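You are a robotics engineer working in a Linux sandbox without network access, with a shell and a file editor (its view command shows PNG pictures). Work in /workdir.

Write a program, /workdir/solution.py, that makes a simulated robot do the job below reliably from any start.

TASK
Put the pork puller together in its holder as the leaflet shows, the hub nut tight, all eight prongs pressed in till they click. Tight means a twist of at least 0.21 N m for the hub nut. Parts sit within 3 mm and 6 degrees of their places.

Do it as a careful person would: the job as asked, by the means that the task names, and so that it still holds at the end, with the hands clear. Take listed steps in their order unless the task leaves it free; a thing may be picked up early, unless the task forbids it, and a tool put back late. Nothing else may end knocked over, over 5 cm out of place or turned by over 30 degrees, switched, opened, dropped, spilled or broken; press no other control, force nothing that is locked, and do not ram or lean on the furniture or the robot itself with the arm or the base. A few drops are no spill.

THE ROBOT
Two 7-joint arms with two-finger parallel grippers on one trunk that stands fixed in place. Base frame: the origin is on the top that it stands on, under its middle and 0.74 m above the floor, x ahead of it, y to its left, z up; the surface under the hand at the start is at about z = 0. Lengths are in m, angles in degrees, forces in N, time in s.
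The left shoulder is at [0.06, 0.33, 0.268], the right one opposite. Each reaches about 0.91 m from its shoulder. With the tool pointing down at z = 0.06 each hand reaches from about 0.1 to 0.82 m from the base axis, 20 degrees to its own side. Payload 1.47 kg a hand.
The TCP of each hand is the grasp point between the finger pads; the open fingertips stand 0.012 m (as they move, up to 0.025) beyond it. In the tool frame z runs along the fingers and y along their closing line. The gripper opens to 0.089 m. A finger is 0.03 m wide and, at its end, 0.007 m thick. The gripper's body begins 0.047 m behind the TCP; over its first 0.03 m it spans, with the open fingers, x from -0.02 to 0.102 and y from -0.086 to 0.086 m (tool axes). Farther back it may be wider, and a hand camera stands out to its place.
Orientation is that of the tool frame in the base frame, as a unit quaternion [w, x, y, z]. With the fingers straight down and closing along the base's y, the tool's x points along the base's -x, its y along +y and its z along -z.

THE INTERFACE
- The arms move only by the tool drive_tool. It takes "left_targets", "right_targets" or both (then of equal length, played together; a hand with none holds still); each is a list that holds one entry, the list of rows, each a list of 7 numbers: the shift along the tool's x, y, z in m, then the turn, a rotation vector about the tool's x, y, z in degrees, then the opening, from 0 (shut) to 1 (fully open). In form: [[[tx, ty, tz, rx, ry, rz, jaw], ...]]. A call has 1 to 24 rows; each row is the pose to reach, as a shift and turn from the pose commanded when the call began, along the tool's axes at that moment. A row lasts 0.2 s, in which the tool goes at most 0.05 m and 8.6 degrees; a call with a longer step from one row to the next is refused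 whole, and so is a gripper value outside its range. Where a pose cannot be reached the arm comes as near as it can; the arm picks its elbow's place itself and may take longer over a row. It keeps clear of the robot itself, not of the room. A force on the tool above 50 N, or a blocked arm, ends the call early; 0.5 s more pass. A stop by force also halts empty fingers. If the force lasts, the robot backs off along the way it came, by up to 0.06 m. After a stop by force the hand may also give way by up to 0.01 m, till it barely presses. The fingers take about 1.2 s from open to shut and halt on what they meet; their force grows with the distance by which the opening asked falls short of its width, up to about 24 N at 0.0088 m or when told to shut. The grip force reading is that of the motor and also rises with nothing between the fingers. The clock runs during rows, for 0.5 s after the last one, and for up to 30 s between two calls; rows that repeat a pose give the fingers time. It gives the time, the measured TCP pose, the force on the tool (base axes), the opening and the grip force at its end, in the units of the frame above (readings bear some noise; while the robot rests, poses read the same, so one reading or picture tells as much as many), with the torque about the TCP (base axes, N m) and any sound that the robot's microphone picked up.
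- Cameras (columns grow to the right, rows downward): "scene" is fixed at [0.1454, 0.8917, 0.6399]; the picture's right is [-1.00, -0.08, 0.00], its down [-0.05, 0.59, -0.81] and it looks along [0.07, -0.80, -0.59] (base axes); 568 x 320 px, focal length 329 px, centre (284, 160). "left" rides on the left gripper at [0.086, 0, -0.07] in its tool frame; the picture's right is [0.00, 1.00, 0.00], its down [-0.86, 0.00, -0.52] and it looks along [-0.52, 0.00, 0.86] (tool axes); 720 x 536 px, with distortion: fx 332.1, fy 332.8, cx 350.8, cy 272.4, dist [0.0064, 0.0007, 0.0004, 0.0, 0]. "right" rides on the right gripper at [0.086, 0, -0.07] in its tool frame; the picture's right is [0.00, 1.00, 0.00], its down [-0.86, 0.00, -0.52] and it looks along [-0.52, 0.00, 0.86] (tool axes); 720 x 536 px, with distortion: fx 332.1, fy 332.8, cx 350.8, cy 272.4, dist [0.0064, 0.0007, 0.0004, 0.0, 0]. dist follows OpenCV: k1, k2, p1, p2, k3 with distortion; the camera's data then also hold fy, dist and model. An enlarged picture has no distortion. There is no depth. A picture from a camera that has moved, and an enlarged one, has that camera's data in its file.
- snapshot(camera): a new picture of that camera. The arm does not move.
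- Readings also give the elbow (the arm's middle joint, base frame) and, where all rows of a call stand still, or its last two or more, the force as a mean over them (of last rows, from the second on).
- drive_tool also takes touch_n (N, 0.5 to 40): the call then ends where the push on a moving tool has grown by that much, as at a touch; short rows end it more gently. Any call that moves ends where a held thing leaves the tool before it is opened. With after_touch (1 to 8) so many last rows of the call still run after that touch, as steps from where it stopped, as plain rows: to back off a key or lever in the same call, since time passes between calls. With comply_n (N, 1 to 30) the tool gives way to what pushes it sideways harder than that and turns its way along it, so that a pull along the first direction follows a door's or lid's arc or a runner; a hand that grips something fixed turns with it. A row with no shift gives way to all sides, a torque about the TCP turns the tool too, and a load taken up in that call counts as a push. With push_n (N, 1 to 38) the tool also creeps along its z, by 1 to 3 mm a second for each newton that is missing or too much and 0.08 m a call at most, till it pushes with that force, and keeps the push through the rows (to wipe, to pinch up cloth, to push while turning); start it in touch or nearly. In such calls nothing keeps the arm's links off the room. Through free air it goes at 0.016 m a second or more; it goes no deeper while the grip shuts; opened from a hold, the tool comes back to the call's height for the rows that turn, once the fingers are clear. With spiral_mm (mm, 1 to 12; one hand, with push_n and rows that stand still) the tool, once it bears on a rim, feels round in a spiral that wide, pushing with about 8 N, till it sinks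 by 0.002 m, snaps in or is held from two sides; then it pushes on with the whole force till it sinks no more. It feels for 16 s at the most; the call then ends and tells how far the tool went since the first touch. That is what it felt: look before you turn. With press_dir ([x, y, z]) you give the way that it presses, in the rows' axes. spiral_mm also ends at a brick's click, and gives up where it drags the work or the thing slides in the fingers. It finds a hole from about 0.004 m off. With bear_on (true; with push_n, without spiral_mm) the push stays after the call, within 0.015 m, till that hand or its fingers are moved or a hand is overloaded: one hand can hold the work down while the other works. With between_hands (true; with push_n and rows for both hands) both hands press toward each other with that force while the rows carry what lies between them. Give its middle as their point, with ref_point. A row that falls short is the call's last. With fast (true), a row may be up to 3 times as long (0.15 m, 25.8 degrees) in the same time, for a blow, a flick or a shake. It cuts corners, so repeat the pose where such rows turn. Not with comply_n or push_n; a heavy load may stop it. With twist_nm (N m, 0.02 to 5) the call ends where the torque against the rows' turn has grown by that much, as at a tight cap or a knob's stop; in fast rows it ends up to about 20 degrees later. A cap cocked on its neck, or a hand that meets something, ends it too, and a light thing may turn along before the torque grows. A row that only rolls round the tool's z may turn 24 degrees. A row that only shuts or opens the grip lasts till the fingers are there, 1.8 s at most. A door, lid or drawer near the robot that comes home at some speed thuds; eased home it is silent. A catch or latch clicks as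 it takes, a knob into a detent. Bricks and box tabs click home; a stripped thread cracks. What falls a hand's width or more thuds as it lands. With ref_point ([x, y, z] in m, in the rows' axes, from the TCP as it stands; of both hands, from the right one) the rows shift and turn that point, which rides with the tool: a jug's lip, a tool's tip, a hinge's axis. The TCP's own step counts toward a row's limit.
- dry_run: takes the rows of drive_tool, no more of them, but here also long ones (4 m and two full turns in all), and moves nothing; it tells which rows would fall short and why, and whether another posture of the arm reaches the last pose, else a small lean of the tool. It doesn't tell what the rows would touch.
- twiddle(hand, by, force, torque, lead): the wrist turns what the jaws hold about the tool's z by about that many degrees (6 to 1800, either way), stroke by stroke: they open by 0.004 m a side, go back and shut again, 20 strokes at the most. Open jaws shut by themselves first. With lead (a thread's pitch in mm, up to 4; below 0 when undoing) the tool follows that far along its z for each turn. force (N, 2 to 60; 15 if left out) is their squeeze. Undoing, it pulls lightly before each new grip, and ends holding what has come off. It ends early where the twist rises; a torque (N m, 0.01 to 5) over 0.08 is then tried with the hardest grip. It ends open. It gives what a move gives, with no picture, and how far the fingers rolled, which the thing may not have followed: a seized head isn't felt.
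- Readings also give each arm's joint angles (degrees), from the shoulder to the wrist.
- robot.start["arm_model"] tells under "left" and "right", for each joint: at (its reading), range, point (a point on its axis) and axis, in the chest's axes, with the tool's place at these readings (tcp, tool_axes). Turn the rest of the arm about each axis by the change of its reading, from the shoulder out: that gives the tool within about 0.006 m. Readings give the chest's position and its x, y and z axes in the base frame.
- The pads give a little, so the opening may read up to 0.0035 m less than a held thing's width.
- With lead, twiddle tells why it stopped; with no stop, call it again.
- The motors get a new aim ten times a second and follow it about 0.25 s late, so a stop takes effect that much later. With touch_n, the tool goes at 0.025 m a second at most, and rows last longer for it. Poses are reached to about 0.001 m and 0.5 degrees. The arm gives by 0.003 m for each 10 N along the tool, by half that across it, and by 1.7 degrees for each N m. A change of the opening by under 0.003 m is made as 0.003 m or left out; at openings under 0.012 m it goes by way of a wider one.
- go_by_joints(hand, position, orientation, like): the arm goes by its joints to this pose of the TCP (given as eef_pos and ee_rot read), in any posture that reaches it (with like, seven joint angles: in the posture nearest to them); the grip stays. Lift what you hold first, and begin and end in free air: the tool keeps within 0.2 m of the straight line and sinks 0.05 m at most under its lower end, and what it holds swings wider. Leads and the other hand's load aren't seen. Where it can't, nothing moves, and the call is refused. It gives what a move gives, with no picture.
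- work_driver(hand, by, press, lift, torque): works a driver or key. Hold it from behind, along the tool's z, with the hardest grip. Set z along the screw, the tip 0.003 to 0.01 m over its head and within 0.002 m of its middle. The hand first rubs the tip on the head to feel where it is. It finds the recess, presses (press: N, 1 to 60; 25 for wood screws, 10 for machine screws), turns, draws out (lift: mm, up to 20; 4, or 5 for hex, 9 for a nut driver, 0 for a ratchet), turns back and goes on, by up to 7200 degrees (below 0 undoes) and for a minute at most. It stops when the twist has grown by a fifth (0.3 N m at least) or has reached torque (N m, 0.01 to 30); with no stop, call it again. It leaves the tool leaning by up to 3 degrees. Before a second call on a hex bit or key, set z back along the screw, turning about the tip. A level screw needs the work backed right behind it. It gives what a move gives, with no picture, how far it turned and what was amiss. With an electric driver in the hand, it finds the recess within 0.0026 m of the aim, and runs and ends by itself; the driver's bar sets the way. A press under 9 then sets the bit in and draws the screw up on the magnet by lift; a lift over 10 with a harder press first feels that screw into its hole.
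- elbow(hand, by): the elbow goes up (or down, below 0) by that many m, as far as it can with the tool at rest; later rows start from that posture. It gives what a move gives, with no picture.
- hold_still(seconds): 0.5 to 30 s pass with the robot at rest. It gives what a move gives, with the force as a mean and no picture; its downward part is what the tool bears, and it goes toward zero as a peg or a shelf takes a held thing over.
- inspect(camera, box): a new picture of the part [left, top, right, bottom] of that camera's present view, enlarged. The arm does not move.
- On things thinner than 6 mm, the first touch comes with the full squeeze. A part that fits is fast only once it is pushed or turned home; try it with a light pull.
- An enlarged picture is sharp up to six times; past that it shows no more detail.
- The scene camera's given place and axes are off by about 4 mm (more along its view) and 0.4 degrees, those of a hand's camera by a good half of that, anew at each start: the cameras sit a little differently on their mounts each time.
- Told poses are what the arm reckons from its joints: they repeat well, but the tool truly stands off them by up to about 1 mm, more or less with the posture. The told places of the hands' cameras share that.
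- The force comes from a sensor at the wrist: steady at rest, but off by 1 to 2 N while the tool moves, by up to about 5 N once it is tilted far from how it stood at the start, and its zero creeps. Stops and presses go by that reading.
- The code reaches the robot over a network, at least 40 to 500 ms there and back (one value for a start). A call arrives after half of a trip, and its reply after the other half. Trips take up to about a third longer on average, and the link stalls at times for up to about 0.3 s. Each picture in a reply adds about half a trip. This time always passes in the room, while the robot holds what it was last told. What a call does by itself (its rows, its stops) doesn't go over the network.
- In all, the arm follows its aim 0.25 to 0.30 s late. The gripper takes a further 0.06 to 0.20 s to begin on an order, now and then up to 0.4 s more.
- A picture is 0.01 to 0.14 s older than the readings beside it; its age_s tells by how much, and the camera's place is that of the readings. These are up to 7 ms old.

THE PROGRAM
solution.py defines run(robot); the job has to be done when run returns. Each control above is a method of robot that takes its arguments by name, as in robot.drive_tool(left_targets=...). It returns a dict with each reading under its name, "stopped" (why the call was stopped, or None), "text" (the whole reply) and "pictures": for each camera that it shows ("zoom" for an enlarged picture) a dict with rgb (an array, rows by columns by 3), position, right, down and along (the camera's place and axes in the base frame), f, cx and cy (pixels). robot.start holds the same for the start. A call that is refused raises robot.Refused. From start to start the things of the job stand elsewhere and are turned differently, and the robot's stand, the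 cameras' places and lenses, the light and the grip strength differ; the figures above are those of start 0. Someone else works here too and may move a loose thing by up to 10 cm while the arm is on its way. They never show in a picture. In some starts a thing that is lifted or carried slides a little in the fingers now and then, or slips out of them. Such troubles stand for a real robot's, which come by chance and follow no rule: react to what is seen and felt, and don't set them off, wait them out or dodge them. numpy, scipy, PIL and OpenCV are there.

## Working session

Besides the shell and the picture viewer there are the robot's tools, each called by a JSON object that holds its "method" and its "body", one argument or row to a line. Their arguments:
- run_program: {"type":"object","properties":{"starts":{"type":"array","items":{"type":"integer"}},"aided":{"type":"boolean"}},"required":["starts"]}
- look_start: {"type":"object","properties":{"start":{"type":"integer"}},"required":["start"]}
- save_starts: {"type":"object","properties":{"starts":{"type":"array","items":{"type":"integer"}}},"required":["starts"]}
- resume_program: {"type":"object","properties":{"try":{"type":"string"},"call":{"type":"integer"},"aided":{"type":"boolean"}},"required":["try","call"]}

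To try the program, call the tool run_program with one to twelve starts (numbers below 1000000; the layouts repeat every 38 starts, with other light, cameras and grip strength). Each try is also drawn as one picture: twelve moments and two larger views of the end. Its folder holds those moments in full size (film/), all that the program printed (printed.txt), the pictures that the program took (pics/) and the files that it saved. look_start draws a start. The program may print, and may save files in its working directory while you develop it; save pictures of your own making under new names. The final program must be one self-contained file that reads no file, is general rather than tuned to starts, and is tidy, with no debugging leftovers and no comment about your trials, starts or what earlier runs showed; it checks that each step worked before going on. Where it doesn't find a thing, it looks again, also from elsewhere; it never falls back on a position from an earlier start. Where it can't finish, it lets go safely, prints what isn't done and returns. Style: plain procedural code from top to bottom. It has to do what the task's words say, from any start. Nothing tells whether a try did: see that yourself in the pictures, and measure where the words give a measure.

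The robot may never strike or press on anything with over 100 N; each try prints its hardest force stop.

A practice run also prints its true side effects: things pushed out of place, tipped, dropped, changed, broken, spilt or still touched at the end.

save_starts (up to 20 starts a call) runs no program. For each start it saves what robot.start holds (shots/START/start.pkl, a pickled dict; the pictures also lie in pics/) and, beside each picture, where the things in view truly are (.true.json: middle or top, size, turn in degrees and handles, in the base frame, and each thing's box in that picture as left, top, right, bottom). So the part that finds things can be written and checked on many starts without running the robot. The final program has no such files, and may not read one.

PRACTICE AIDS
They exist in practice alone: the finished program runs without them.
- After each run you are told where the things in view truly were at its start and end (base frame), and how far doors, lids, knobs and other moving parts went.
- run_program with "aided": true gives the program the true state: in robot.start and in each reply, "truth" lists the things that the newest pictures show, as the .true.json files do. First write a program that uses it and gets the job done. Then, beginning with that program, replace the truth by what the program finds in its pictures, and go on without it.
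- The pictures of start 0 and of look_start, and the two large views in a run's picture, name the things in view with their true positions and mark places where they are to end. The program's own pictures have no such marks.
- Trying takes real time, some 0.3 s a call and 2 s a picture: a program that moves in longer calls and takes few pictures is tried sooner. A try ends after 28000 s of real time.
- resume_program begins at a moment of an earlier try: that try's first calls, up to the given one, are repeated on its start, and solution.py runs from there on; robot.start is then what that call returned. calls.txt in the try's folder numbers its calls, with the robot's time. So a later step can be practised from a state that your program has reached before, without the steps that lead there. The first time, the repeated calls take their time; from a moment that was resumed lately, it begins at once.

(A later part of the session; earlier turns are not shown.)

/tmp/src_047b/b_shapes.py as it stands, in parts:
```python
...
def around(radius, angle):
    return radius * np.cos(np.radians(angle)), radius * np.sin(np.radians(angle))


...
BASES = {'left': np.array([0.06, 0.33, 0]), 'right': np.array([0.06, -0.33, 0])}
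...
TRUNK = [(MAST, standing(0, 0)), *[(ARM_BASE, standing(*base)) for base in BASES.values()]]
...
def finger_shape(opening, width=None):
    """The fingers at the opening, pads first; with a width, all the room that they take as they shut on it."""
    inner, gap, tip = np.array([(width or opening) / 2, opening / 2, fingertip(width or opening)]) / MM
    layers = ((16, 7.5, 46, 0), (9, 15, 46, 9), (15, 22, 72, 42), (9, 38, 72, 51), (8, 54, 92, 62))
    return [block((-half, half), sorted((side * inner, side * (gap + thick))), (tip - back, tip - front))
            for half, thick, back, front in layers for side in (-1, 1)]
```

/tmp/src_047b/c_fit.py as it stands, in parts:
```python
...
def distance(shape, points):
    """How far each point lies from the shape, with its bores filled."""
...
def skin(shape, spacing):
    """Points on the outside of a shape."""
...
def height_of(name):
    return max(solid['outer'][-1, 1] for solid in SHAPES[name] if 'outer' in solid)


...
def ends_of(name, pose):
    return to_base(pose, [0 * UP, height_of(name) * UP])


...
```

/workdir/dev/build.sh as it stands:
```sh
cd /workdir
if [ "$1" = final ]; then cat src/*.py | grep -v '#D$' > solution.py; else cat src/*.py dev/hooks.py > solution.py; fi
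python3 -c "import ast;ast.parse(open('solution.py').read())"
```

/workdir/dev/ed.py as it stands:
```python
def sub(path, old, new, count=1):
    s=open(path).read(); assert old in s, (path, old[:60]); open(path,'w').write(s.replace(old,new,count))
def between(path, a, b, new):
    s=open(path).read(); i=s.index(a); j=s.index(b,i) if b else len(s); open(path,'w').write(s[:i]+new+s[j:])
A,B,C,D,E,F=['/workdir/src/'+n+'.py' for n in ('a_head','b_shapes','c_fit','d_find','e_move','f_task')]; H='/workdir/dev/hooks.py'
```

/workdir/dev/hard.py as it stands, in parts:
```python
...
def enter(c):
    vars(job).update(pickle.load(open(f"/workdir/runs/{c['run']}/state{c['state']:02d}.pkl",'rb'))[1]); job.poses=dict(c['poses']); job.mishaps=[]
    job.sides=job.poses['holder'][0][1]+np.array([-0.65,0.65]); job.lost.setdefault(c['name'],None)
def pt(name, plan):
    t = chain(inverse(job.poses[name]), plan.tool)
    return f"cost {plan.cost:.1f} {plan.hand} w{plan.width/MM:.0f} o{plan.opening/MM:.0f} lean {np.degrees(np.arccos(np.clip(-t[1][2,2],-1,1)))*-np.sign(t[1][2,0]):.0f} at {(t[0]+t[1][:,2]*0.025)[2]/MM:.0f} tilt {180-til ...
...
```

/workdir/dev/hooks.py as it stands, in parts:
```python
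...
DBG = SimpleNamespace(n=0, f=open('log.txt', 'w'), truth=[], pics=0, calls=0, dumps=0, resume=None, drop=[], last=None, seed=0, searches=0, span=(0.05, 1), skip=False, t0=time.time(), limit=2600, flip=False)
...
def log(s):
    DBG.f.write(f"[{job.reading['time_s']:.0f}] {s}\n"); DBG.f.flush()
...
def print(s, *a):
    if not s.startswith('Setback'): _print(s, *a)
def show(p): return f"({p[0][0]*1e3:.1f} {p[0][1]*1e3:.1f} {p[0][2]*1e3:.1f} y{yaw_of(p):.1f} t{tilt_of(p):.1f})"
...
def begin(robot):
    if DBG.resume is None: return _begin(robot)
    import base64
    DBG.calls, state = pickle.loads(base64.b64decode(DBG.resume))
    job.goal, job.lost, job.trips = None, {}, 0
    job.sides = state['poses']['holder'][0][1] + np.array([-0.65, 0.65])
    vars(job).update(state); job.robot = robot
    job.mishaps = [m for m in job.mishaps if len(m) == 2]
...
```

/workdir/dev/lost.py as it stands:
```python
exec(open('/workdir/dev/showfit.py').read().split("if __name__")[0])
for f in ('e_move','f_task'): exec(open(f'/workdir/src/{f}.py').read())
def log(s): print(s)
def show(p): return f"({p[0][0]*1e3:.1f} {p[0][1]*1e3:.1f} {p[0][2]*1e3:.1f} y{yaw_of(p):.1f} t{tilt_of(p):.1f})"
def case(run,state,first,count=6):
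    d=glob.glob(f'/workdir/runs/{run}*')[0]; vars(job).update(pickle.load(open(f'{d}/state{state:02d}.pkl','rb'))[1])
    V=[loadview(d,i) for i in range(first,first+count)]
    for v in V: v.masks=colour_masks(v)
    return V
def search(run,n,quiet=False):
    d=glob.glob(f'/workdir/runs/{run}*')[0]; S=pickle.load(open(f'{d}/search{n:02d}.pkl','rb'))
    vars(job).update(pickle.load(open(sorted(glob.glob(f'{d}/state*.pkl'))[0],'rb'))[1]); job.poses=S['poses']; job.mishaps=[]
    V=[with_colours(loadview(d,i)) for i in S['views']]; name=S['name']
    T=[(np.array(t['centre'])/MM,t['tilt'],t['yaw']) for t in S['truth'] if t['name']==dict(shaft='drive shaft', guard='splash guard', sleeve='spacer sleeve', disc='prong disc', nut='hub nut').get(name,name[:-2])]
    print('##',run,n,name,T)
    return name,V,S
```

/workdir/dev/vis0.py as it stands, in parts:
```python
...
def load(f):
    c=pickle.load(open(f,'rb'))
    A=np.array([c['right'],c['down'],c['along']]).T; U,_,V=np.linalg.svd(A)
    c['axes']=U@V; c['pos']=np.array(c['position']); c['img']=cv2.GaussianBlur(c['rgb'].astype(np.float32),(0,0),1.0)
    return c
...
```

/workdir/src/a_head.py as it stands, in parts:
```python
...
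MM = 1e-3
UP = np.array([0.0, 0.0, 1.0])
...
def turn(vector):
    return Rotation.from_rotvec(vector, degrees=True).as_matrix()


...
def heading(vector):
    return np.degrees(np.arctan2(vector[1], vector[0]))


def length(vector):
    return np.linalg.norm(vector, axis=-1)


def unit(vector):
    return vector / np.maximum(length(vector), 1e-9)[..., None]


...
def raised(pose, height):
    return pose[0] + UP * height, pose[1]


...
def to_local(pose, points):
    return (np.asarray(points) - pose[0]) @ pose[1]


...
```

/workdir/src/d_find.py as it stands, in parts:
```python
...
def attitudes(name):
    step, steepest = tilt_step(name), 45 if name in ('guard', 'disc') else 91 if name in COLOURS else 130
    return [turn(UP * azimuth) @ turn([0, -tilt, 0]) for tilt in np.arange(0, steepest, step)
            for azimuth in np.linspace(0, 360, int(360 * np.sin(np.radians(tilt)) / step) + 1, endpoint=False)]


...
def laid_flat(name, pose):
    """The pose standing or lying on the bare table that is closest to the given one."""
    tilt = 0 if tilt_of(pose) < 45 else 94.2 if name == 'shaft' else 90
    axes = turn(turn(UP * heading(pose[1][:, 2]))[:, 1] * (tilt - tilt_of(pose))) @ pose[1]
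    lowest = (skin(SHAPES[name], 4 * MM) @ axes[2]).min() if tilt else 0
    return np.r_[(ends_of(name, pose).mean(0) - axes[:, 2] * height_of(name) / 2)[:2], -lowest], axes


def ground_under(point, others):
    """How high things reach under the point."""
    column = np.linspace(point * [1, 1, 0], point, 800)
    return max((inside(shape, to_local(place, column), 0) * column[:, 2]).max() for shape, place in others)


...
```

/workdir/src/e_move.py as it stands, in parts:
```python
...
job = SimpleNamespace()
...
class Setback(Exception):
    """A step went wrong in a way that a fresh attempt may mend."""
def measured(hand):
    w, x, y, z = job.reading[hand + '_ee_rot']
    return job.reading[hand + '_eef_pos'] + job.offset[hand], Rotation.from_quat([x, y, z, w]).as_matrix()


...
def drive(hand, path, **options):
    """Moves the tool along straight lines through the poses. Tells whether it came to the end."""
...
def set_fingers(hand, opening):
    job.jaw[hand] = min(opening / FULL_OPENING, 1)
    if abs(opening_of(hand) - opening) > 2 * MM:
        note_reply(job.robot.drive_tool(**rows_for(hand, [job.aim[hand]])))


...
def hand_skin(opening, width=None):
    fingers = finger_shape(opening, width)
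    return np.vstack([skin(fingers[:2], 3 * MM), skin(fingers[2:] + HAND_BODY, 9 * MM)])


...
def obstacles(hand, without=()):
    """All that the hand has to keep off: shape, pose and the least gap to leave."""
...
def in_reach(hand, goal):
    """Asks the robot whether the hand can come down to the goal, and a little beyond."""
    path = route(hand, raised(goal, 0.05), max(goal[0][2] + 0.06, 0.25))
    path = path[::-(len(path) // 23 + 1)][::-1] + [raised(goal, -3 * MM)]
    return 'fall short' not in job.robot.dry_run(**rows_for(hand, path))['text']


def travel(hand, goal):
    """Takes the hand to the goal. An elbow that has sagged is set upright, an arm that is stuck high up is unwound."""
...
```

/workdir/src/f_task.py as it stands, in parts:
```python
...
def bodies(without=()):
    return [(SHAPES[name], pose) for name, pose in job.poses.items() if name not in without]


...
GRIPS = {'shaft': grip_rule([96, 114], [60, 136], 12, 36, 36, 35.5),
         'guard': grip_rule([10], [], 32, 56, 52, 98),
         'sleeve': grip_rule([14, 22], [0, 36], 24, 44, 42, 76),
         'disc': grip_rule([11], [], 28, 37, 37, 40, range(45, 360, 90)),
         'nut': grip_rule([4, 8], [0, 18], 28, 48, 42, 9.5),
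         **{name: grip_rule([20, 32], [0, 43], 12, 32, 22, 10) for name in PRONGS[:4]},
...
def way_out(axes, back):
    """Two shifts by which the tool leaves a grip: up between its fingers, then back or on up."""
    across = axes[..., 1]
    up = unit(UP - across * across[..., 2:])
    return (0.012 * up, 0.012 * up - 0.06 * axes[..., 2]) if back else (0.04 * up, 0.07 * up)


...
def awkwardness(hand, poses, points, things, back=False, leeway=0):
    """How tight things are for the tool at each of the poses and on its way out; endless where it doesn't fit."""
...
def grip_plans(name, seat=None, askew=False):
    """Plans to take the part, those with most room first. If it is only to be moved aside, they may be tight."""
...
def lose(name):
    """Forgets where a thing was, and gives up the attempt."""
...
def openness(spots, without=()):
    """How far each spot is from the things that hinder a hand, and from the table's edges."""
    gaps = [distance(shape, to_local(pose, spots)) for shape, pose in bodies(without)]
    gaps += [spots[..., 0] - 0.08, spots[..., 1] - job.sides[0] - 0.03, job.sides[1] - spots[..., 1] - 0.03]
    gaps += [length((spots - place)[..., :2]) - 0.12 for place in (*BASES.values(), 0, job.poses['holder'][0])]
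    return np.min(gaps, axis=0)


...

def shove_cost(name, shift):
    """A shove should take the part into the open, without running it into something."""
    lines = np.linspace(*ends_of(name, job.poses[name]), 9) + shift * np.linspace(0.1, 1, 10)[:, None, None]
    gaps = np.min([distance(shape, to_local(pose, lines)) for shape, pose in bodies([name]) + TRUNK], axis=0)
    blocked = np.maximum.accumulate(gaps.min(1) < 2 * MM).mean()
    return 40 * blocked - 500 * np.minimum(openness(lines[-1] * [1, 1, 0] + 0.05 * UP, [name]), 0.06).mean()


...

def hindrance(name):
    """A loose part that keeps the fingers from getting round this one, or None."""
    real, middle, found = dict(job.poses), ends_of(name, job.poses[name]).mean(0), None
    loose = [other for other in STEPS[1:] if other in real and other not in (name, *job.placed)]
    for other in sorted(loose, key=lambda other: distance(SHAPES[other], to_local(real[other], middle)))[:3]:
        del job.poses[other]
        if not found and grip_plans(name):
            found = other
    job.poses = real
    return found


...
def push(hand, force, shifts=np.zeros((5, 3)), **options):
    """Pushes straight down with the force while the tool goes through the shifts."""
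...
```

```bash
cd /workdir; for r in 047_start1087 047_start1064 047_start1065 047_start1099 047_start1089 046_start1033 046_start1024; do echo "## $r"; grep "DROP\|SETBACK\|nudge\|===\|CRASH\|\] end\|OUTCOME\|TIME" runs/$r/log.txt | cut -c1-110 | grep -B3 -A1 "nudge\|no way to reach" | head -7; done; tail -5 runs/047_start1087/log.txt | cut -c1-200;  grep "===" runs/047_start1095/log.txt | tail -7; grep "===" runs/047_start1078/log.txt | sed -n 12,24p
```

```text
## 047_start1087
[532] DROP short prong 1 at row 13 of 14 (296.6 -21.8 224.5 y45.4 t179.7)
[533] SETBACK the short prong 1 slipped out of the fingers
[538] === short prong 1 state07 call 237
[596] nudge short prong 1 cost 44.8 left from (348.9 -96.5 168.1 y-30.0 t158.0) by [-18.47  23.64   0.  ]
[615] SETBACK the short prong 1 is not where it was
[620] === short prong 1 state08 call 261
[654] SETBACK no way to reach the short prong 1
## 047_start1064
[852] DROP short prong 4 at row 1 of 23 (297.4 -301.4 178.7 y-3.8 t161.9)
[854] SETBACK the short prong 4 slipped out of the fingers
[858] === short prong 4 state12 call 426
[886] nudge short prong 4 cost 7.5 right from (243.4 -246.0 50.5 y-15.0 t170.0) by [ 13.25 -26.91   0.  ]
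[925] SETBACK the short prong 4 is not where it was
[930] === short prong 4 state13 call 448
[986] nudge short prong 4 cost 8.4 left from (243.5 -246.3 50.9 y-15.0 t170.0) by [ 13.18 -26.95   0.  ]
## 047_start1065
[456] DROP short prong 1 at row 0 of 16 (125.0 -72.2 220.2 y-33.5 t179.7)
[458] SETBACK the short prong 1 slipped out of the fingers
[462] === short prong 1 state07 call 223
[524] nudge short prong 1 cost 10.8 left from (149.0 -42.9 45.1 y-15.0 t170.0) by [  9.15 -28.57   0.  ]
[543] SETBACK the short prong 1 is not where it was
[547] === short prong 1 state08 call 251
[583] nudge short prong 1 cost 8.4 right from (148.3 -47.4 46.7 y-15.0 t170.0) by [ 10.28 -28.18   0.  ]
## 047_start1099
[1049] DROP long prong 3 at row 18 of 26 (261.2 15.7 278.2 y51.0 t179.3)
[1050] SETBACK the long prong 3 slipped out of the fingers
[1054] === long prong 3 state16 call 576
[1236] nudge long prong 3 cost 57.4 right from (59.3 -183.4 30.1 y45.0 t135.0) by [ 15.67 -25.58   0.  ]
[1269] SETBACK the long prong 3 is not where it was
[1273] === long prong 3 state17 call 673
[1303] nudge long prong 3 cost 28.4 right from (66.1 -191.9 25.3 y105.0 t142.0) by [ 16.9  -24.79   0.  ]
## 047_start1089
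[761] DROP short prong 4 at row 18 of 19 (303.2 118.0 227.3 y-45.3 t149.6)
[763] SETBACK the short prong 4 slipped out of the fingers
[768] === short prong 4 state11 call 343
[804] SETBACK no way to reach the short prong 4
[836] === short prong 4 state12 call 360
[836] SETBACK no way to reach the short prong 4
[867] === short prong 4 state13 call 361
## 046_start1033
[150] DROP shaft at row 3 of 11 (261.3 -52.2 204.5 y38.8 t179.7)
[151] SETBACK the shaft slipped out of the fingers
[156] === shaft state02 call 82
[364] nudge shaft cost 5.8 right from (177.5 -274.2 30.7 y75.0 t135.0) by [-90.33  29.42   0.  ]
[426] SETBACK the shaft is not where it was
[428] === shaft state03 call 150
[484] SETBACK no way to reach the shaft
## 046_start1024
[717] SETBACK no way to reach the short prong 1
[748]       . r n1 (225.7 -43.1 370.2 y59.7 t149.2) err [0. 0. 0.] [0. 0. 0.] F[ 0.2 -0.4  0.2] o88.4 J[ 22 -60  22 145  32  65 -27] 
[748] === short prong 1 state11 call 280
[748] no plan of 0
[748] no plan of 0
[1229] === long prong 2 state18 call 644
[1288] === long prong 3 state19 call 671
[1318] === long prong 3 state20 call 691
[1393] === long prong 3 state21 call 713
[1470] === long prong 3 state22 call 735
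[1557] === long prong 3 state23 call 764
[1654] === long prong 3 state24 call 796
[918] === short prong 4 state12 call 380
[953] === short prong 4 state13 call 397
[1085] === long prong 1 state14 call 456
[1121] === long prong 1 state15 call 475
[1206] === long prong 1 state16 call 498
[1284] === long prong 1 state17 call 521
[1355] === long prong 1 state18 call 542
[1366] === long prong 1 state19 call 543
[1377] === long prong 1 state20 call 544
[1388] === long prong 1 state21 call 545
[1388] === long prong 2 state22 call 545
[1444] === long prong 3 state23 call 570
[1480] === long prong 3 state24 call 588
```

```bash
cd /workdir; cat > /tmp/e2.py <<'EOF'
exec(open('/workdir/dev/ed.py').read())
between(F,'def shove_cost(name, shift):','def hindrance','''def shift_cost(name, shift):
    """A nudge should take the part into the open, where it can be gripped, and not run it into something or over an edge."""
    real, others = job.poses[name], bodies([name])
    lines = np.linspace(*ends_of(name, real), 9) + shift * np.linspace(0, 1, 11)[:, None, None]
    gaps = np.min([distance(shape, to_local(pose, lines[1:])) for shape, pose in others + TRUNK], axis=0)
    blocked = np.maximum.accumulate(gaps.min(1) < 2 * MM).mean()
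    fall = np.clip(ground_under(lines[0, 4], others) - ground_under(lines[-1, 4], others), 0, 0.05)
    room = np.minimum(openness(lines[-1] * [1, 1, 0] + 0.05 * UP, [name]), 0.06).mean()
    job.poses[name] = real[0] + shift, real[1]
    grips, job.poses[name] = grip_plans(name), real
    return 40 * blocked + 1000 * fall - 300 * room + (grips[0].cost / 2 if grips else 70)


def tip_poses(spots, axes, band):
    """The tool's poses that put the lowest band of the shut fingertips at each spot, in each of the attitudes."""
    tips = skin(finger_shape(0)[:2], 1.5 * MM) @ axes.transpose(0, 2, 1)
    lowest = np.array([[*tip[tip[:, 2] < tip[:, 2].min() + band, :2].mean(0), tip[:, 2].min()] for tip in tips])
    return (np.array(spots)[:, None] - lowest).reshape(-1, 3), np.tile(axes, (len(spots), 1, 1))


def nudge_starts(name, way, drag):
    """Poses from which to move the part this way, with a cost and the idle travel for each.

    It is dragged by a level edge that bears on it, or shoved by a face too steep to jam it against the ground.
    """
    ends, radius, aside = ends_of(name, job.poses[name]), GRIPS[name].width / 2, np.outer([0, 1, -1], np.cross(way, UP))
    axes = np.array([turn(UP * azimuth) @ turn([0, tilt, 0]) @ turn(UP * roll) * [1, -1, -1]
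                     for azimuth, tilt, roll in product(range(0, 360, 15), (10, 22, 31, 38, 45), range(0, 360, 90))])
    marks = np.linspace(*ends, 7)[1:-1]
    if drag:
        axes = axes[(abs(axes[:, 2, 1]) < 0.01) & (abs(axes[:, :, 1] @ way) < 0.75)]
        entries = [(mark + UP * (radius + 1.5 * MM) + 4 * MM * side, 3 * length(side), 0) for mark, side in product(marks[1:-1], aside)]
    else:
        axes = axes[abs(axes[:, :, 2] @ way + 0.14) < 0.42]
        marks = ends[np.argmin(ends @ way)] + 6 * MM * aside if abs(job.poses[name][1][:, 2] @ way) > 0.5 else marks
        below = UP * radius * length(job.poses[name][1][:2, 2])
        entries = [(mark - below - way * (radius + back * MM) + UP * rise * MM, rise, back * MM)
                   for mark, back, rise in product(marks, (4, 9, 20), (1.8, 6.5))]
    spots, costs, idles = zip(*entries)
    return tip_poses(spots, axes, 0.1 * MM if drag else 6 * MM), np.repeat(costs, len(axes)), np.repeat(idles, len(axes))


def nudge_plans(name, hand, way, drag):
    """Plans to move the part this way with the shut fingertips, by various lengths."""
    (starts, costs, idles), points, plans = nudge_starts(name, way, drag), hand_skin(0), []
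    costs = costs + awkwardness(hand, starts, points, obstacles(hand), True, 1 * MM) / 3
    best = np.argsort(costs)[:min(np.isfinite(costs).sum(), 300)]
    places, axes, costs, idles = starts[0][best], starts[1][best], costs[best], idles[best]
    for span in (0.018, 0.04, 0.06, 0.085, 0.115):
        ends = places + np.outer(span + idles, way)
        costs = costs + awkwardness(hand, (ends, axes), points, obstacles(hand, [name]), True, 1 * MM) / 25
        plans += [SimpleNamespace(cost=costs[k], hand=hand, drag=drag, span=span, start=(places[k], axes[k]), end=(ends[k], axes[k]))
                  for k in np.argsort(costs)[:3] if costs[k] < np.inf]
    return plans


def choose_nudge(name):
    """The best plan in reach to slide the part along its axis or roll it across."""
    axis, plans = job.poses[name][1][:, 2], []
    for angle in range(0, 360, 90):
        way = np.array([*around(1, heading(axis) + angle), 0])
        found = [plan for hand, drag in product(BASES, {False, abs(axis @ way) > 0.95}) for plan in nudge_plans(name, hand, way, drag)]
        worth = {span: shift_cost(name, way * span) for span in {plan.span for plan in found}}
        plans += [(plan, plan.cost + worth[plan.span]) for plan in found]
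    for plan, cost in sorted(plans, key=merit_of):
        use(plan.hand)
        if in_reach(plan.hand, plan.start) and in_reach(plan.hand, plan.end):
            log(f'nudge {name} cost {cost:.1f} {plan.hand} drag {plan.drag} from {show(plan.start)} by {(plan.end[0] - plan.start[0]) / MM}')  #D
            return plan
    raise Setback(f'no way to reach the {name}')


def nudge(name):
    """Shifts a part that the fingers cannot get round. It then has to be looked for again."""
    plan = choose_nudge(name)
    hand, (start, axes), shift = plan.hand, plan.start, plan.end[0] - plan.start[0]
    near, far = way_out(axes, True)
    set_fingers(hand, 0)
    travel(hand, (start + far, axes))
    if drive(hand, [(start + near, axes), plan.start], touch_n=4) or length(measured(hand)[0] - start) < 3 * MM:
        if plan.drag:
            push(hand, 5)
        drive(hand, [(job.aim[hand][0] + shift, axes)], touch_n=10 if plan.drag else 4)
    place = job.aim[hand][0]
    drive(hand, [(place + step - unit(shift) * 3 * MM, axes) for step in (2 * MM * UP, near, far)], touch_n=8)
    job.poses[name] = job.poses[name][0] + (place - start) * [1, 1, 0], job.poses[name][1]
    lose(name)


''')
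EOF
python3 /tmp/e2.py; sh dev/build.sh final; python3 dev/lint.py
cat > /tmp/t8.py <<'EOF'
exec(open('/workdir/dev/hard.py').read())
import time,resource
C=pickle.load(open('/tmp/hard.pkl','rb'))
use=lambda h:None; in_reach=lambda h,p:True
_sc=shift_cost
def shift_cost(name,shift):
    v=_sc(name,shift); print(f'{(shift/MM).round()[:2]}:{v:.0f}',end=' '); return v
want=[('1087',2),('1089',4),('300',16),('300',8),('1078',12),('1095',16),('290',6),('1099',16),('1065',2),('1064',6)]
for w in want[int(sys.argv[1])::2]:
    c=next(c for c in C if (c['run'][9:],c['n'])==w)
    enter(c); name=c['name']; p=job.poses[name]; mid=ends_of(name,p).mean(0)
    f=raised(laid_flat(name,p),ground_under(mid,bodies([name])))
    if length(ends_of(name,f)-ends_of(name,p)).max()<6*MM: p=f
    job.poses[name]=p; t=time.time(); print(w,end=' ')
    try: choose_nudge(name)
    except Setback as e: print(e)
    print(f'   {time.time()-t:.0f}s mem {resource.getrusage(0).ru_maxrss//1000}',flush=True)
EOF
(python3 /tmp/t8.py 0 > /tmp/o0.txt 2>&1 &) ; timeout 560 python3 /tmp/t8.py 1 > /tmp/o1.txt 2>&1; sleep 25; cat /tmp/o0.txt /tmp/o1.txt
```

```text
undefined set()
unused ['run']
('1087', 2) [ 71. -91.]:40 [ 52. -67.]:49 [ 37. -47.]:56 [ 25. -31.]:64 [ 11. -14.]:27 [-71.  91.]:89 [-52.  67.]:53 [-37.  47.]:110 [-25.  31.]:100 [-11.  14.]:96 [-14. -11.]:112 nudge short prong 1 cost 34.9 left drag True from (319.0 -75.7 177.2 y-75.0 t170.0) by [ 11.1  -14.17   0.  ]
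   120s mem 191
('300', 16) [-113.  -19.]:75 [-84. -14.]:72 [-59. -10.]:73 [-39.  -7.]:75 [-18.  -3.]:77 [113.  19.]:12 [84. 14.]:21 [59. 10.]:31 [39.  7.]:77 [18.  3.]:42 nudge long prong 2 cost 29.3 right drag False from (215.2 -309.7 35.6 y-60.0 t142.0) by [133.11  22.49   0.  ]
   38s mem 191
('1078', 12) [  6. -17.]:68 [ 13. -38.]:81 nudge long prong 1 cost 77.9 left drag True from (381.4 190.2 42.1 y-105.0 t135.0) by [  5.92 -17.     0.  ]
   15s mem 191
('290', 6) [ -8. 115.]:2 [-6. 85.]:11 [-4. 60.]:42 [-3. 40.]:79 [-1. 18.]:81 [   8. -115.]:10 [  6. -85.]:12 [  4. -60.]:20 [  3. -40.]:31 [  1. -18.]:42 [18.  1.]:31 [60.  4.]:4 [40.  3.]:20 nudge long prong 1 cost 11.8 right drag False from (374.8 -121.7 25.7 y90.0 t142.0) by [ -9.7  134.65   0.  ]
   72s mem 191
('1089', 4) [10. 15.]:93 [-67. -93.]:88 [-50. -69.]:102 [-35. -49.]:58 [-23. -33.]:108 [-10. -15.]:97 nudge short prong 4 cost 75.6 left drag True from (302.5 137.8 177.7 y-90.0 t170.0) by [-34.98 -48.75   0.  ]
   78s mem 183
('300', 8) [-114.   18.]:24 [-84.  13.]:15 [-59.   9.]:64 [-40.   6.]:63 [-18.   3.]:63 [114. -18.]:-4 [ 84. -13.]:-6 [59. -9.]:-3 [40. -6.]:1 [18. -3.]:8 nudge short prong 1 cost 7.0 right drag True from (264.7 -367.5 40.4 y-45.0 t170.0) by [ 83.96 -13.25   0.  ]
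   37s mem 186
('1095', 16) [ 3. 18.]:67 [13. 84.]:69 [ 9. 59.]:59 [ 6. 40.]:45 [ -18. -114.]:11 [-13. -84.]:10 [ -9. -59.]:10 [ -6. -40.]:11 [ -3. -18.]:61 nudge long prong 3 cost 20.7 left drag True from (269.8 82.4 42.1 y-60.0 t135.0) by [ -9.45 -59.25   0.  ]
   70s mem 186
('1099', 16) [-9. 15.]:78 [-31.  51.]:32 [-21.  34.]:77 [-98. -60.]:138 [-73. -44.]:134 [-51. -31.]:131 [-34. -21.]:128 [-15.  -9.]:124 [  9. -15.]:114 [ 31. -51.]:125 [ 21. -34.]:121 [98. 60.]:-10 [73. 44.]:1 [51. 31.]:11 [34. 21.]:20 [15.  9.]:75 nudge long prong 3 cost 2.6 right drag False from (50.7 -228.4 26.6 y-15.0 t149.0) by [115.18  70.42   0.  ]
   19s mem 186
('1064', 6) [-51. 103.]:43 [-38.  76.]:28 [-27.  54.]:34 [-18.  36.]:17 [-8. 16.]:14 [  8. -16.]:66 nudge short prong 4 cost 29.9 right drag True from (261.0 -283.3 55.5 y120.0 t135.0) by [-7.95 16.15  0.  ]
   26s mem 186
```

```bash
cd /workdir; cat > /tmp/e3.py <<'EOF'
exec(open('/workdir/dev/ed.py').read())
sub(F,'''    fall = np.clip(ground_under(lines[0, 4], others) - ground_under(lines[-1, 4], others), 0, 0.05)
    room = np.minimum(openness(lines[-1] * [1, 1, 0] + 0.05 * UP, [name]), 0.06).mean()
    job.poses[name] = real[0] + shift, real[1]
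    grips, job.poses[name] = grip_plans(name), real
    return 40 * blocked + 1000 * fall - 300 * room + (grips[0].cost / 2 if grips else 70)
''','''    cost = 40 * blocked - 300 * np.minimum(openness(lines[-1] * [1, 1, 0] + 0.05 * UP, [name]), 0.06).mean()
    if ground_under(lines[0, 4], others) - ground_under(lines[-1, 4], others) > 0.03:
        return cost + 60
    job.poses[name] = real[0] + shift, real[1]
    grips, job.poses[name] = blocked < 0.5 and grip_plans(name), real
    return cost + (grips[0].cost / 2 if grips else 70)
''')
sub(H,'''    DBG.calls, state = pickle.loads(base64.b64decode(DBG.resume))
''','''    if isinstance(DBG.resume, dict):
        DBG.resume, DBG.last = min(DBG.resume.items(), key=lambda e: abs(e[0] - robot.start['time_s']))[1]
    DBG.calls, state = pickle.loads(base64.b64decode(DBG.resume))
''')
EOF
python3 /tmp/e3.py
cat > dev/res2.sh <<'EOF'
# sh dev/res2.sh RUN:STATE ...   (several resume states in one build; stops after that part)
cd /workdir; sh dev/build.sh
python3 - "$@" <<'PY'
import sys,glob,pickle,base64,re
D={}
for a in sys.argv[1:]:
    r,n=a.split(':'); f=glob.glob(f'runs/{r}*/state{int(n):02d}.pkl')[0]; b=open(f,'rb').read(); c,s=pickle.loads(b)
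    last=re.search(r'=== (.*) state%02d'%int(n),open(f.rsplit('/',1)[0]+'/log.txt').read()).group(1)
    D[s['reading']['time_s']]=(base64.b64encode(b),last); print(f,'call',c,last,s['reading']['time_s'])
open('solution.py','a').write(f"\nDBG.resume = {D!r}\nDBG.limit = 1200\n")
PY
EOF
sh dev/res2.sh 047_start1087:7 047_start1065:7 047_start1095:20 047_start1099:16 046_start1033:2 047_start1064:12; grep -n "job.sides" dev/hooks.py
```

```text
runs/047_start1087/state07.pkl call 237 short prong 1 537.9
runs/047_start1065/state07.pkl call 223 short prong 1 462.4
runs/047_start1095/state20.pkl call 691 long prong 3 1317.6
runs/047_start1099/state16.pkl call 576 long prong 3 1054.5
runs/046_start1033/state02.pkl call 82 shaft 156.3
runs/047_start1064/state12.pkl call 426 short prong 4 858.5
96:    job.sides = state['poses']['holder'][0][1] + np.array([-0.65, 0.65])
```

{"method": "resume_program", "body": {
  "try": "047_start1087",
  "call": 237,
  "aided": true
}}

```text
start 1087: the program ran to its end; ended at 998 s after 135 calls; force stops 0; side effects: none; picture: runs/048_start1087/film.png
truly, at the start (base frame, m): drive shaft middle [0.339, -0.249, 0.092], turned -75.0 degrees; splash guard middle [0.23, 0.14, 0.011], turned 25.0 degrees; spacer sleeve middle [0.406, -0.009, 0.018], turned 76.0 degrees; prong disc middle [0.214, 0.35, 0.012], turned -161.0 degrees; hub nut middle [0.419, 0.311, 0.009], turned 162.0 degrees; long prong middle [0.385, -0.303, 0.054], turned -75.0 degrees; long prong middle [0.398, -0.35, 0.054], turned -75.0 degrees; long prong middle [0.41, -0.396, 0.054], turned -75.0 degrees; long prong middle [0.423, -0.442, 0.054], turned -75.0 degrees; short prong middle [0.327, -0.319, 0.043], turned -75.0 degrees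; short prong middle [0.34, -0.366, 0.043], turned -75.0 degrees; short prong middle [0.352, -0.412, 0.043], turned -75.0 degrees; short prong middle [0.365, -0.458, 0.043], turned -75.0 degrees; leaflet middle [0.597, 0.002, 0.133], turned -91.0 degrees; drying rack middle [0.366, -0.347, 0.022], turned -75.0 degrees
truly, at the end (base frame, m): drive shaft middle [0.27, -0.05, 0.094], turned 0.0 degrees; splash guard middle [0.27, -0.05, 0.085], turned 25.0 degrees; spacer sleeve middle [0.27, -0.05, 0.114], turned 76.0 degrees; prong disc middle [0.27, -0.05, 0.144], turned -179.0 degrees; hub nut middle [0.27, -0.05, 0.165], turned 84.0 degrees; long prong middle [0.385, -0.304, 0.054], turned -75.0 degrees; long prong middle [0.398, -0.35, 0.054], turned -75.0 degrees; long prong middle [0.41, -0.396, 0.054], turned -75.0 degrees; long prong middle [0.423, -0.442, 0.054], turned -75.0 degrees; short prong middle [0.314, -0.059, 0.143], turned 42.0 degrees; short prong middle [0.34, -0.366, 0.043], turned -75.0 degrees; short prong middle [0.352, -0.412, 0.043], turned -75.0 degrees; short prong middle [0.365, -0.458, 0.043], turned -75.0 degrees
```

```bash
cd /workdir; grep -v "lead\|stray" runs/048_start1087/log.txt | grep "nudge\|search\|truth\|STOP\|stopped\|SETBACK\|plan\|push\| n[1-3] \|CRASH\|\] end" | cut -c1-200 | head -90
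```

```text
[550] search01 short prong 1 round [300.6 -61.5   0. ] views [1, 2, 3] truth [(array([311., -57., 143.]), 90, 37.0)]
[564] search02 short prong 1 round [293.63 -34.67 143.63] views [4, 5, 6] truth [(array([311., -57., 143.]), 90, 37.0)]
[564]    truth found short prong 1: mine-true [-1.19  0.5  -0.13] yaw 128.6/37.0 tilt 89.5/90
[564] no plan of 0
[564] no plan of 0
[564] no plan of 0
[564] nudge short prong 1 cost 35.3 right drag True from (315.5 -69.6 179.1 y90.0 t158.0) by [ 11.   -14.25   0.  ]
[605]       . r n3 (315.0 -70.0 179.6 y90.0 t158.0) err [-0.51 -0.44  0.46] [-0.02  0.    0.  ] F[ 0.5 -0.5  0.2] o0.0 J[ 10  -4  42 127 -11  73 -33] 
[607]    push 5 (316.2 -69.5 176.9 y89.9 t158.1) F[1.4, -1.3, 4.5] []
[608]       . r n1 (325.9 -84.6 174.1 y90.3 t157.9) err [-1.3  -0.85 -2.8 ] [-0.1   0.43  0.08] F[ 0.3 -0.5 -0.1] o0.0 J[  9  -4  40 129 -11  72 -35] 
[612] SETBACK the short prong 1 is not where it was
[617]       . r n2 (324.5 -59.1 302.4 y89.9 t158.0) err [0.2 0.3 0.2] [0. 0. 0.] F[ 0.5 -0.5  0.2] o12.1 J[ 10  -7  40 109  -9  92 -38] 
[630] search03 short prong 1 round [303.74 -48.95   0.  ] views [7, 8, 9] truth [(array([311., -56., 143.]), 90, 38.0)]
[645] search04 short prong 1 round [294.21 -34.01 142.7 ] views [10, 11, 12] truth [(array([311., -56., 143.]), 90, 38.0)]
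[645]    truth found short prong 1: mine-true [-0.65  0.45 -1.42] yaw 129.0/38.0 tilt 89.7/90
[645] no plan of 0
[645] no plan of 0
[645] no plan of 0
[683] nudge short prong 1 cost 40.6 left drag True from (316.2 -68.5 177.8 y-90.0 t158.0) by [ 11.19 -14.1    0.  ]
[696]       . l n3 (317.9 -68.7 178.4 y-89.8 t157.9) err [ 1.8  -0.17  0.59] [-0.1   0.11  0.14] F[ 0.3  0.1 -0.3] o0.0 J[ 14  -6  38 137  31  33 -59] 
[698]    push 5 (319.9 -69.2 176.5 y-89.8 t157.7) F[1.6, -0.7, 4.7] []
[700]       . l n1 (328.8 -82.1 172.4 y-90.2 t158.3) err [-2.29  1.2  -4.1 ] [ 0.32  0.11 -0.27] F[ 0.1 -0.2 -0.4] o0.0 J[ 14  -1  39 134  26  32 -56] 
[704] SETBACK the short prong 1 is not where it was
[709]       . l n2 (326.4 -57.5 299.8 y-90.3 t158.3) err [0.1 0.5 0.2] [0. 0. 0.] F[ 0.3 -0.2 -0.8] o12.1 J[ 13 -16  32 124  28  56 -57] 
[728] search05 short prong 1 round [306.78 -47.78   0.  ] views [13, 14, 15] truth [(array([311., -58., 143.]), 90, 46.0)]
[743] search06 short prong 1 round [291.19 -37.81 141.14] views [16, 17, 18] truth [(array([311., -58., 143.]), 90, 46.0)]
[743]    truth found short prong 1: mine-true [-0.43 -0.12  0.27] yaw 133.1/46.0 tilt 89.2/90
[743] no plan of 0
[743] no plan of 0
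[743] no plan of 0
[743] nudge short prong 1 cost 36.3 right drag True from (317.4 -70.5 179.5 y-90.0 t135.0) by [ 13.09 -12.35   0.  ]
[785]       . r n3 (317.3 -70.7 179.9 y-90.1 t134.7) err [-0.06 -0.19  0.39] [ 0.26  0.03 -0.07] F[ 0.1 -0.4  0.2] o0.0 J[ -9 -33  34 159  77  60  63] 
[787]    push 5 (318.3 -71.0 176.6 y-89.9 t134.6) F[1.4, -1.4, 4.7] []
[788]       . r n1 (330.5 -83.8 173.4 y-90.4 t135.2) err [-0.89 -0.45 -3.2 ] [-0.18  0.32 -0.13] F[ 0.1 -0.4  0.4] o0.0 J[-11 -29  33 158  75  59  61] 
[792] SETBACK the short prong 1 is not where it was
[797]       . r n2 (328.4 -123.2 288.5 y-89.7 t135.2) err [-0.3  0.1 -0.1] [-0.03 -0.12 -0.14] F[ 0.1 -0.3  0.1] o12.1 J[-13 -42  18 150  58  80  73] 
[813] search07 short prong 1 round [303.79 -51.97   0.  ] views [19, 20, 21] truth [(array([310., -60., 143.]), 90, 55.0)]
[831] search08 short prong 1 round [286.13 -43.96 141.63] views [22, 23, 24] truth [(array([310., -60., 143.]), 90, 55.0)]
[831]    truth found short prong 1: mine-true [ 0.6   0.4  -0.39] yaw -35.2/55.0 tilt 90.2/90
[831] no plan of 0
[831] no plan of 0
[831] no plan of 0
[870] nudge short prong 1 cost 38.2 left drag True from (326.4 -73.0 176.9 y-45.0 t170.0) by [ 14.83 -10.2    0.  ]
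[885]       . l n3 (326.0 -73.2 176.9 y-44.8 t169.9) err [-0.38 -0.17 -0.04] [-0.2   0.03  0.14] F[ 0.   0.1 -0.6] o0.0 J[ -1   0  58 129  -2  41  14] 
[886]    push 5 (327.7 -74.9 175.1 y-44.9 t170.0) F[2.0, -0.1, 4.5] []
[888]       . l n1 (340.7 -83.6 171.5 y-45.3 t170.0) err [-1.83  1.5  -3.6 ] [-0.03  0.06 -0.36] F[ 0.1  0.1 -0.5] o0.0 J[  0   6  57 125 -10  41  18] 
[893] SETBACK the short prong 1 is not where it was
[897]       . l n2 (331.7 -73.9 302.3 y-44.8 t169.9) err [-0.4 -0.4 -0.2] [0. 0. 0.] F[ 0.3  0.2 -0.8] o12.1 J[  0 -10  52 114   7  62   5] 
[917] search09 short prong 1 round [302.76 -55.06   0.  ] views [25, 26, 27] truth [(array([311., -60., 143.]), 90, 53.0)]
[933] search10 short prong 1 round [288.66 -42.51 140.45] views [28, 29, 30] truth [(array([311., -60., 143.]), 90, 53.0)]
[933]    truth found short prong 1: mine-true [-0.1   0.    0.06] yaw 143.8/53.0 tilt 89.6/90
[933] no plan of 0
[933] no plan of 0
[933] no plan of 0
[933] nudge short prong 1 cost 38.9 right drag True from (324.1 -65.5 179.3 y-0.0 t158.0) by [ 14.48 -10.69   0.  ]
[975]       . r n3 (324.2 -66.0 179.7 y0.1 t158.3) err [ 0.12 -0.46  0.39] [-0.34  0.32 -0.07] F[ 0.1 -0.5  0.1] o0.0 J[ 43 -23   8 153 -22  39  67] 
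[976]    push 5 (324.9 -65.4 177.1 y-0.1 t158.1) F[1.9, -1.8, 5.3] []
[978]       . r n1 (338.3 -77.1 173.7 y0.0 t158.0) err [-1.08 -1.01 -3.4 ] [-0.11 -0.01 -0.02] F[ 0.1 -0.7  0.1] o0.0 J[ 42 -23   6 154 -23  36  66] 
[982] SETBACK the short prong 1 is not where it was
[987]       . r n2 (313.2 -75.6 302.6 y0.6 t157.9) err [ 0.1 -0.2  1. ] [0.09 0.   0.13] F[ 0.2 -0.5  0. ] o12.1 J[ 46 -35   7 141 -15  60  58] 
[990]       . r n2 (313.7 -75.4 362.1 y0.6 t157.9) err [ 0.5  0.2 -0.5] [0. 0. 0.] F[ 0.2 -0.5  0.1] o12.1 J[ 46 -35   6 131 -14  70  55] 
[998] end real 768s cpu 406s
```

```bash
cd /workdir; cat > /tmp/t7.py <<'EOF'
exec(open('/workdir/dev/hard.py').read())
import time
C=pickle.load(open('/tmp/hard.pkl','rb'))
want=[('1087',2),('1089',4),('1087',4),('300',16),('300',8),('1078',12),('1095',16),('290',6),('1099',16),('1065',2),('1064',6)]
for w in want[int(sys.argv[1])::2]:
    c=next(c for c in C if (c['run'][9:],c['n'])==w)
    enter(c); name=c['name']; p=job.poses[name]; mid=ends_of(name,p).mean(0)
    f=raised(laid_flat(name,p),ground_under(mid,bodies([name])))
    if length(ends_of(name,f)-ends_of(name,p)).max()<6*MM: p=f
    job.poses[name]=p; t=time.time(); out=''
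    for back in (9,6,3):
        GRIPS[name].body=np.array([0,height_of(name)-back*MM])
        P=grip_plans(name); Q=grip_plans(name,askew=True)
        out+=f"\n    {back}: {len(P)} {pt(name,P[0]) if P else ''} | {len(Q)} {pt(name,Q[0]) if Q else ''}"
    print(w,out,flush=True)
EOF
(python3 /tmp/t7.py 0 > /tmp/o0.txt 2>&1 &) ; timeout 560 python3 /tmp/t7.py 1 > /tmp/o1.txt 2>&1; sleep 20; cat /tmp/o0.txt /tmp/o1.txt
```

```text
('1087', 2) 
    9: 0  | 0 
    6: 0  | 0 
    3: 0  | 0 
('1087', 4) 
    9: 0  | 0 
    6: 0  | 0 
    3: 0  | 0 
('300', 8) 
    9: 0  | 0 
    6: 0  | 0 
    3: 0  | 0 
('1095', 16) 
    9: 0  | 0 
    6: 0  | 0 
    3: 0  | 0 
('1099', 16) 
    9: 0  | 3 cost 39.7 right w12 o32 lean -50 at 41 tilt 45
    6: 0  | 4 cost 39.7 right w12 o32 lean -50 at 41 tilt 45
    3: 0  | 4 cost 39.7 right w12 o32 lean -50 at 41 tilt 45
('1064', 6) 
    9: 0  | 0 
    6: 0  | 0 
    3: 0  | 0 
('1089', 4) 
    9: 0  | 0 
    6: 0  | 0 
    3: 0  | 0 
('300', 16) 
    9: 0  | 0 
    6: 0  | 0 
    3: 0  | 0 
('1078', 12) 
    9: 0  | 0 
    6: 0  | 0 
    3: 0  | 0 
('290', 6) 
    9: 0  | 0 
    6: 0  | 0 
    3: 0  | 0 
('1065', 2) 
    9: 0  | 0 
    6: 0  | 0 
    3: 0  | 0 
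```

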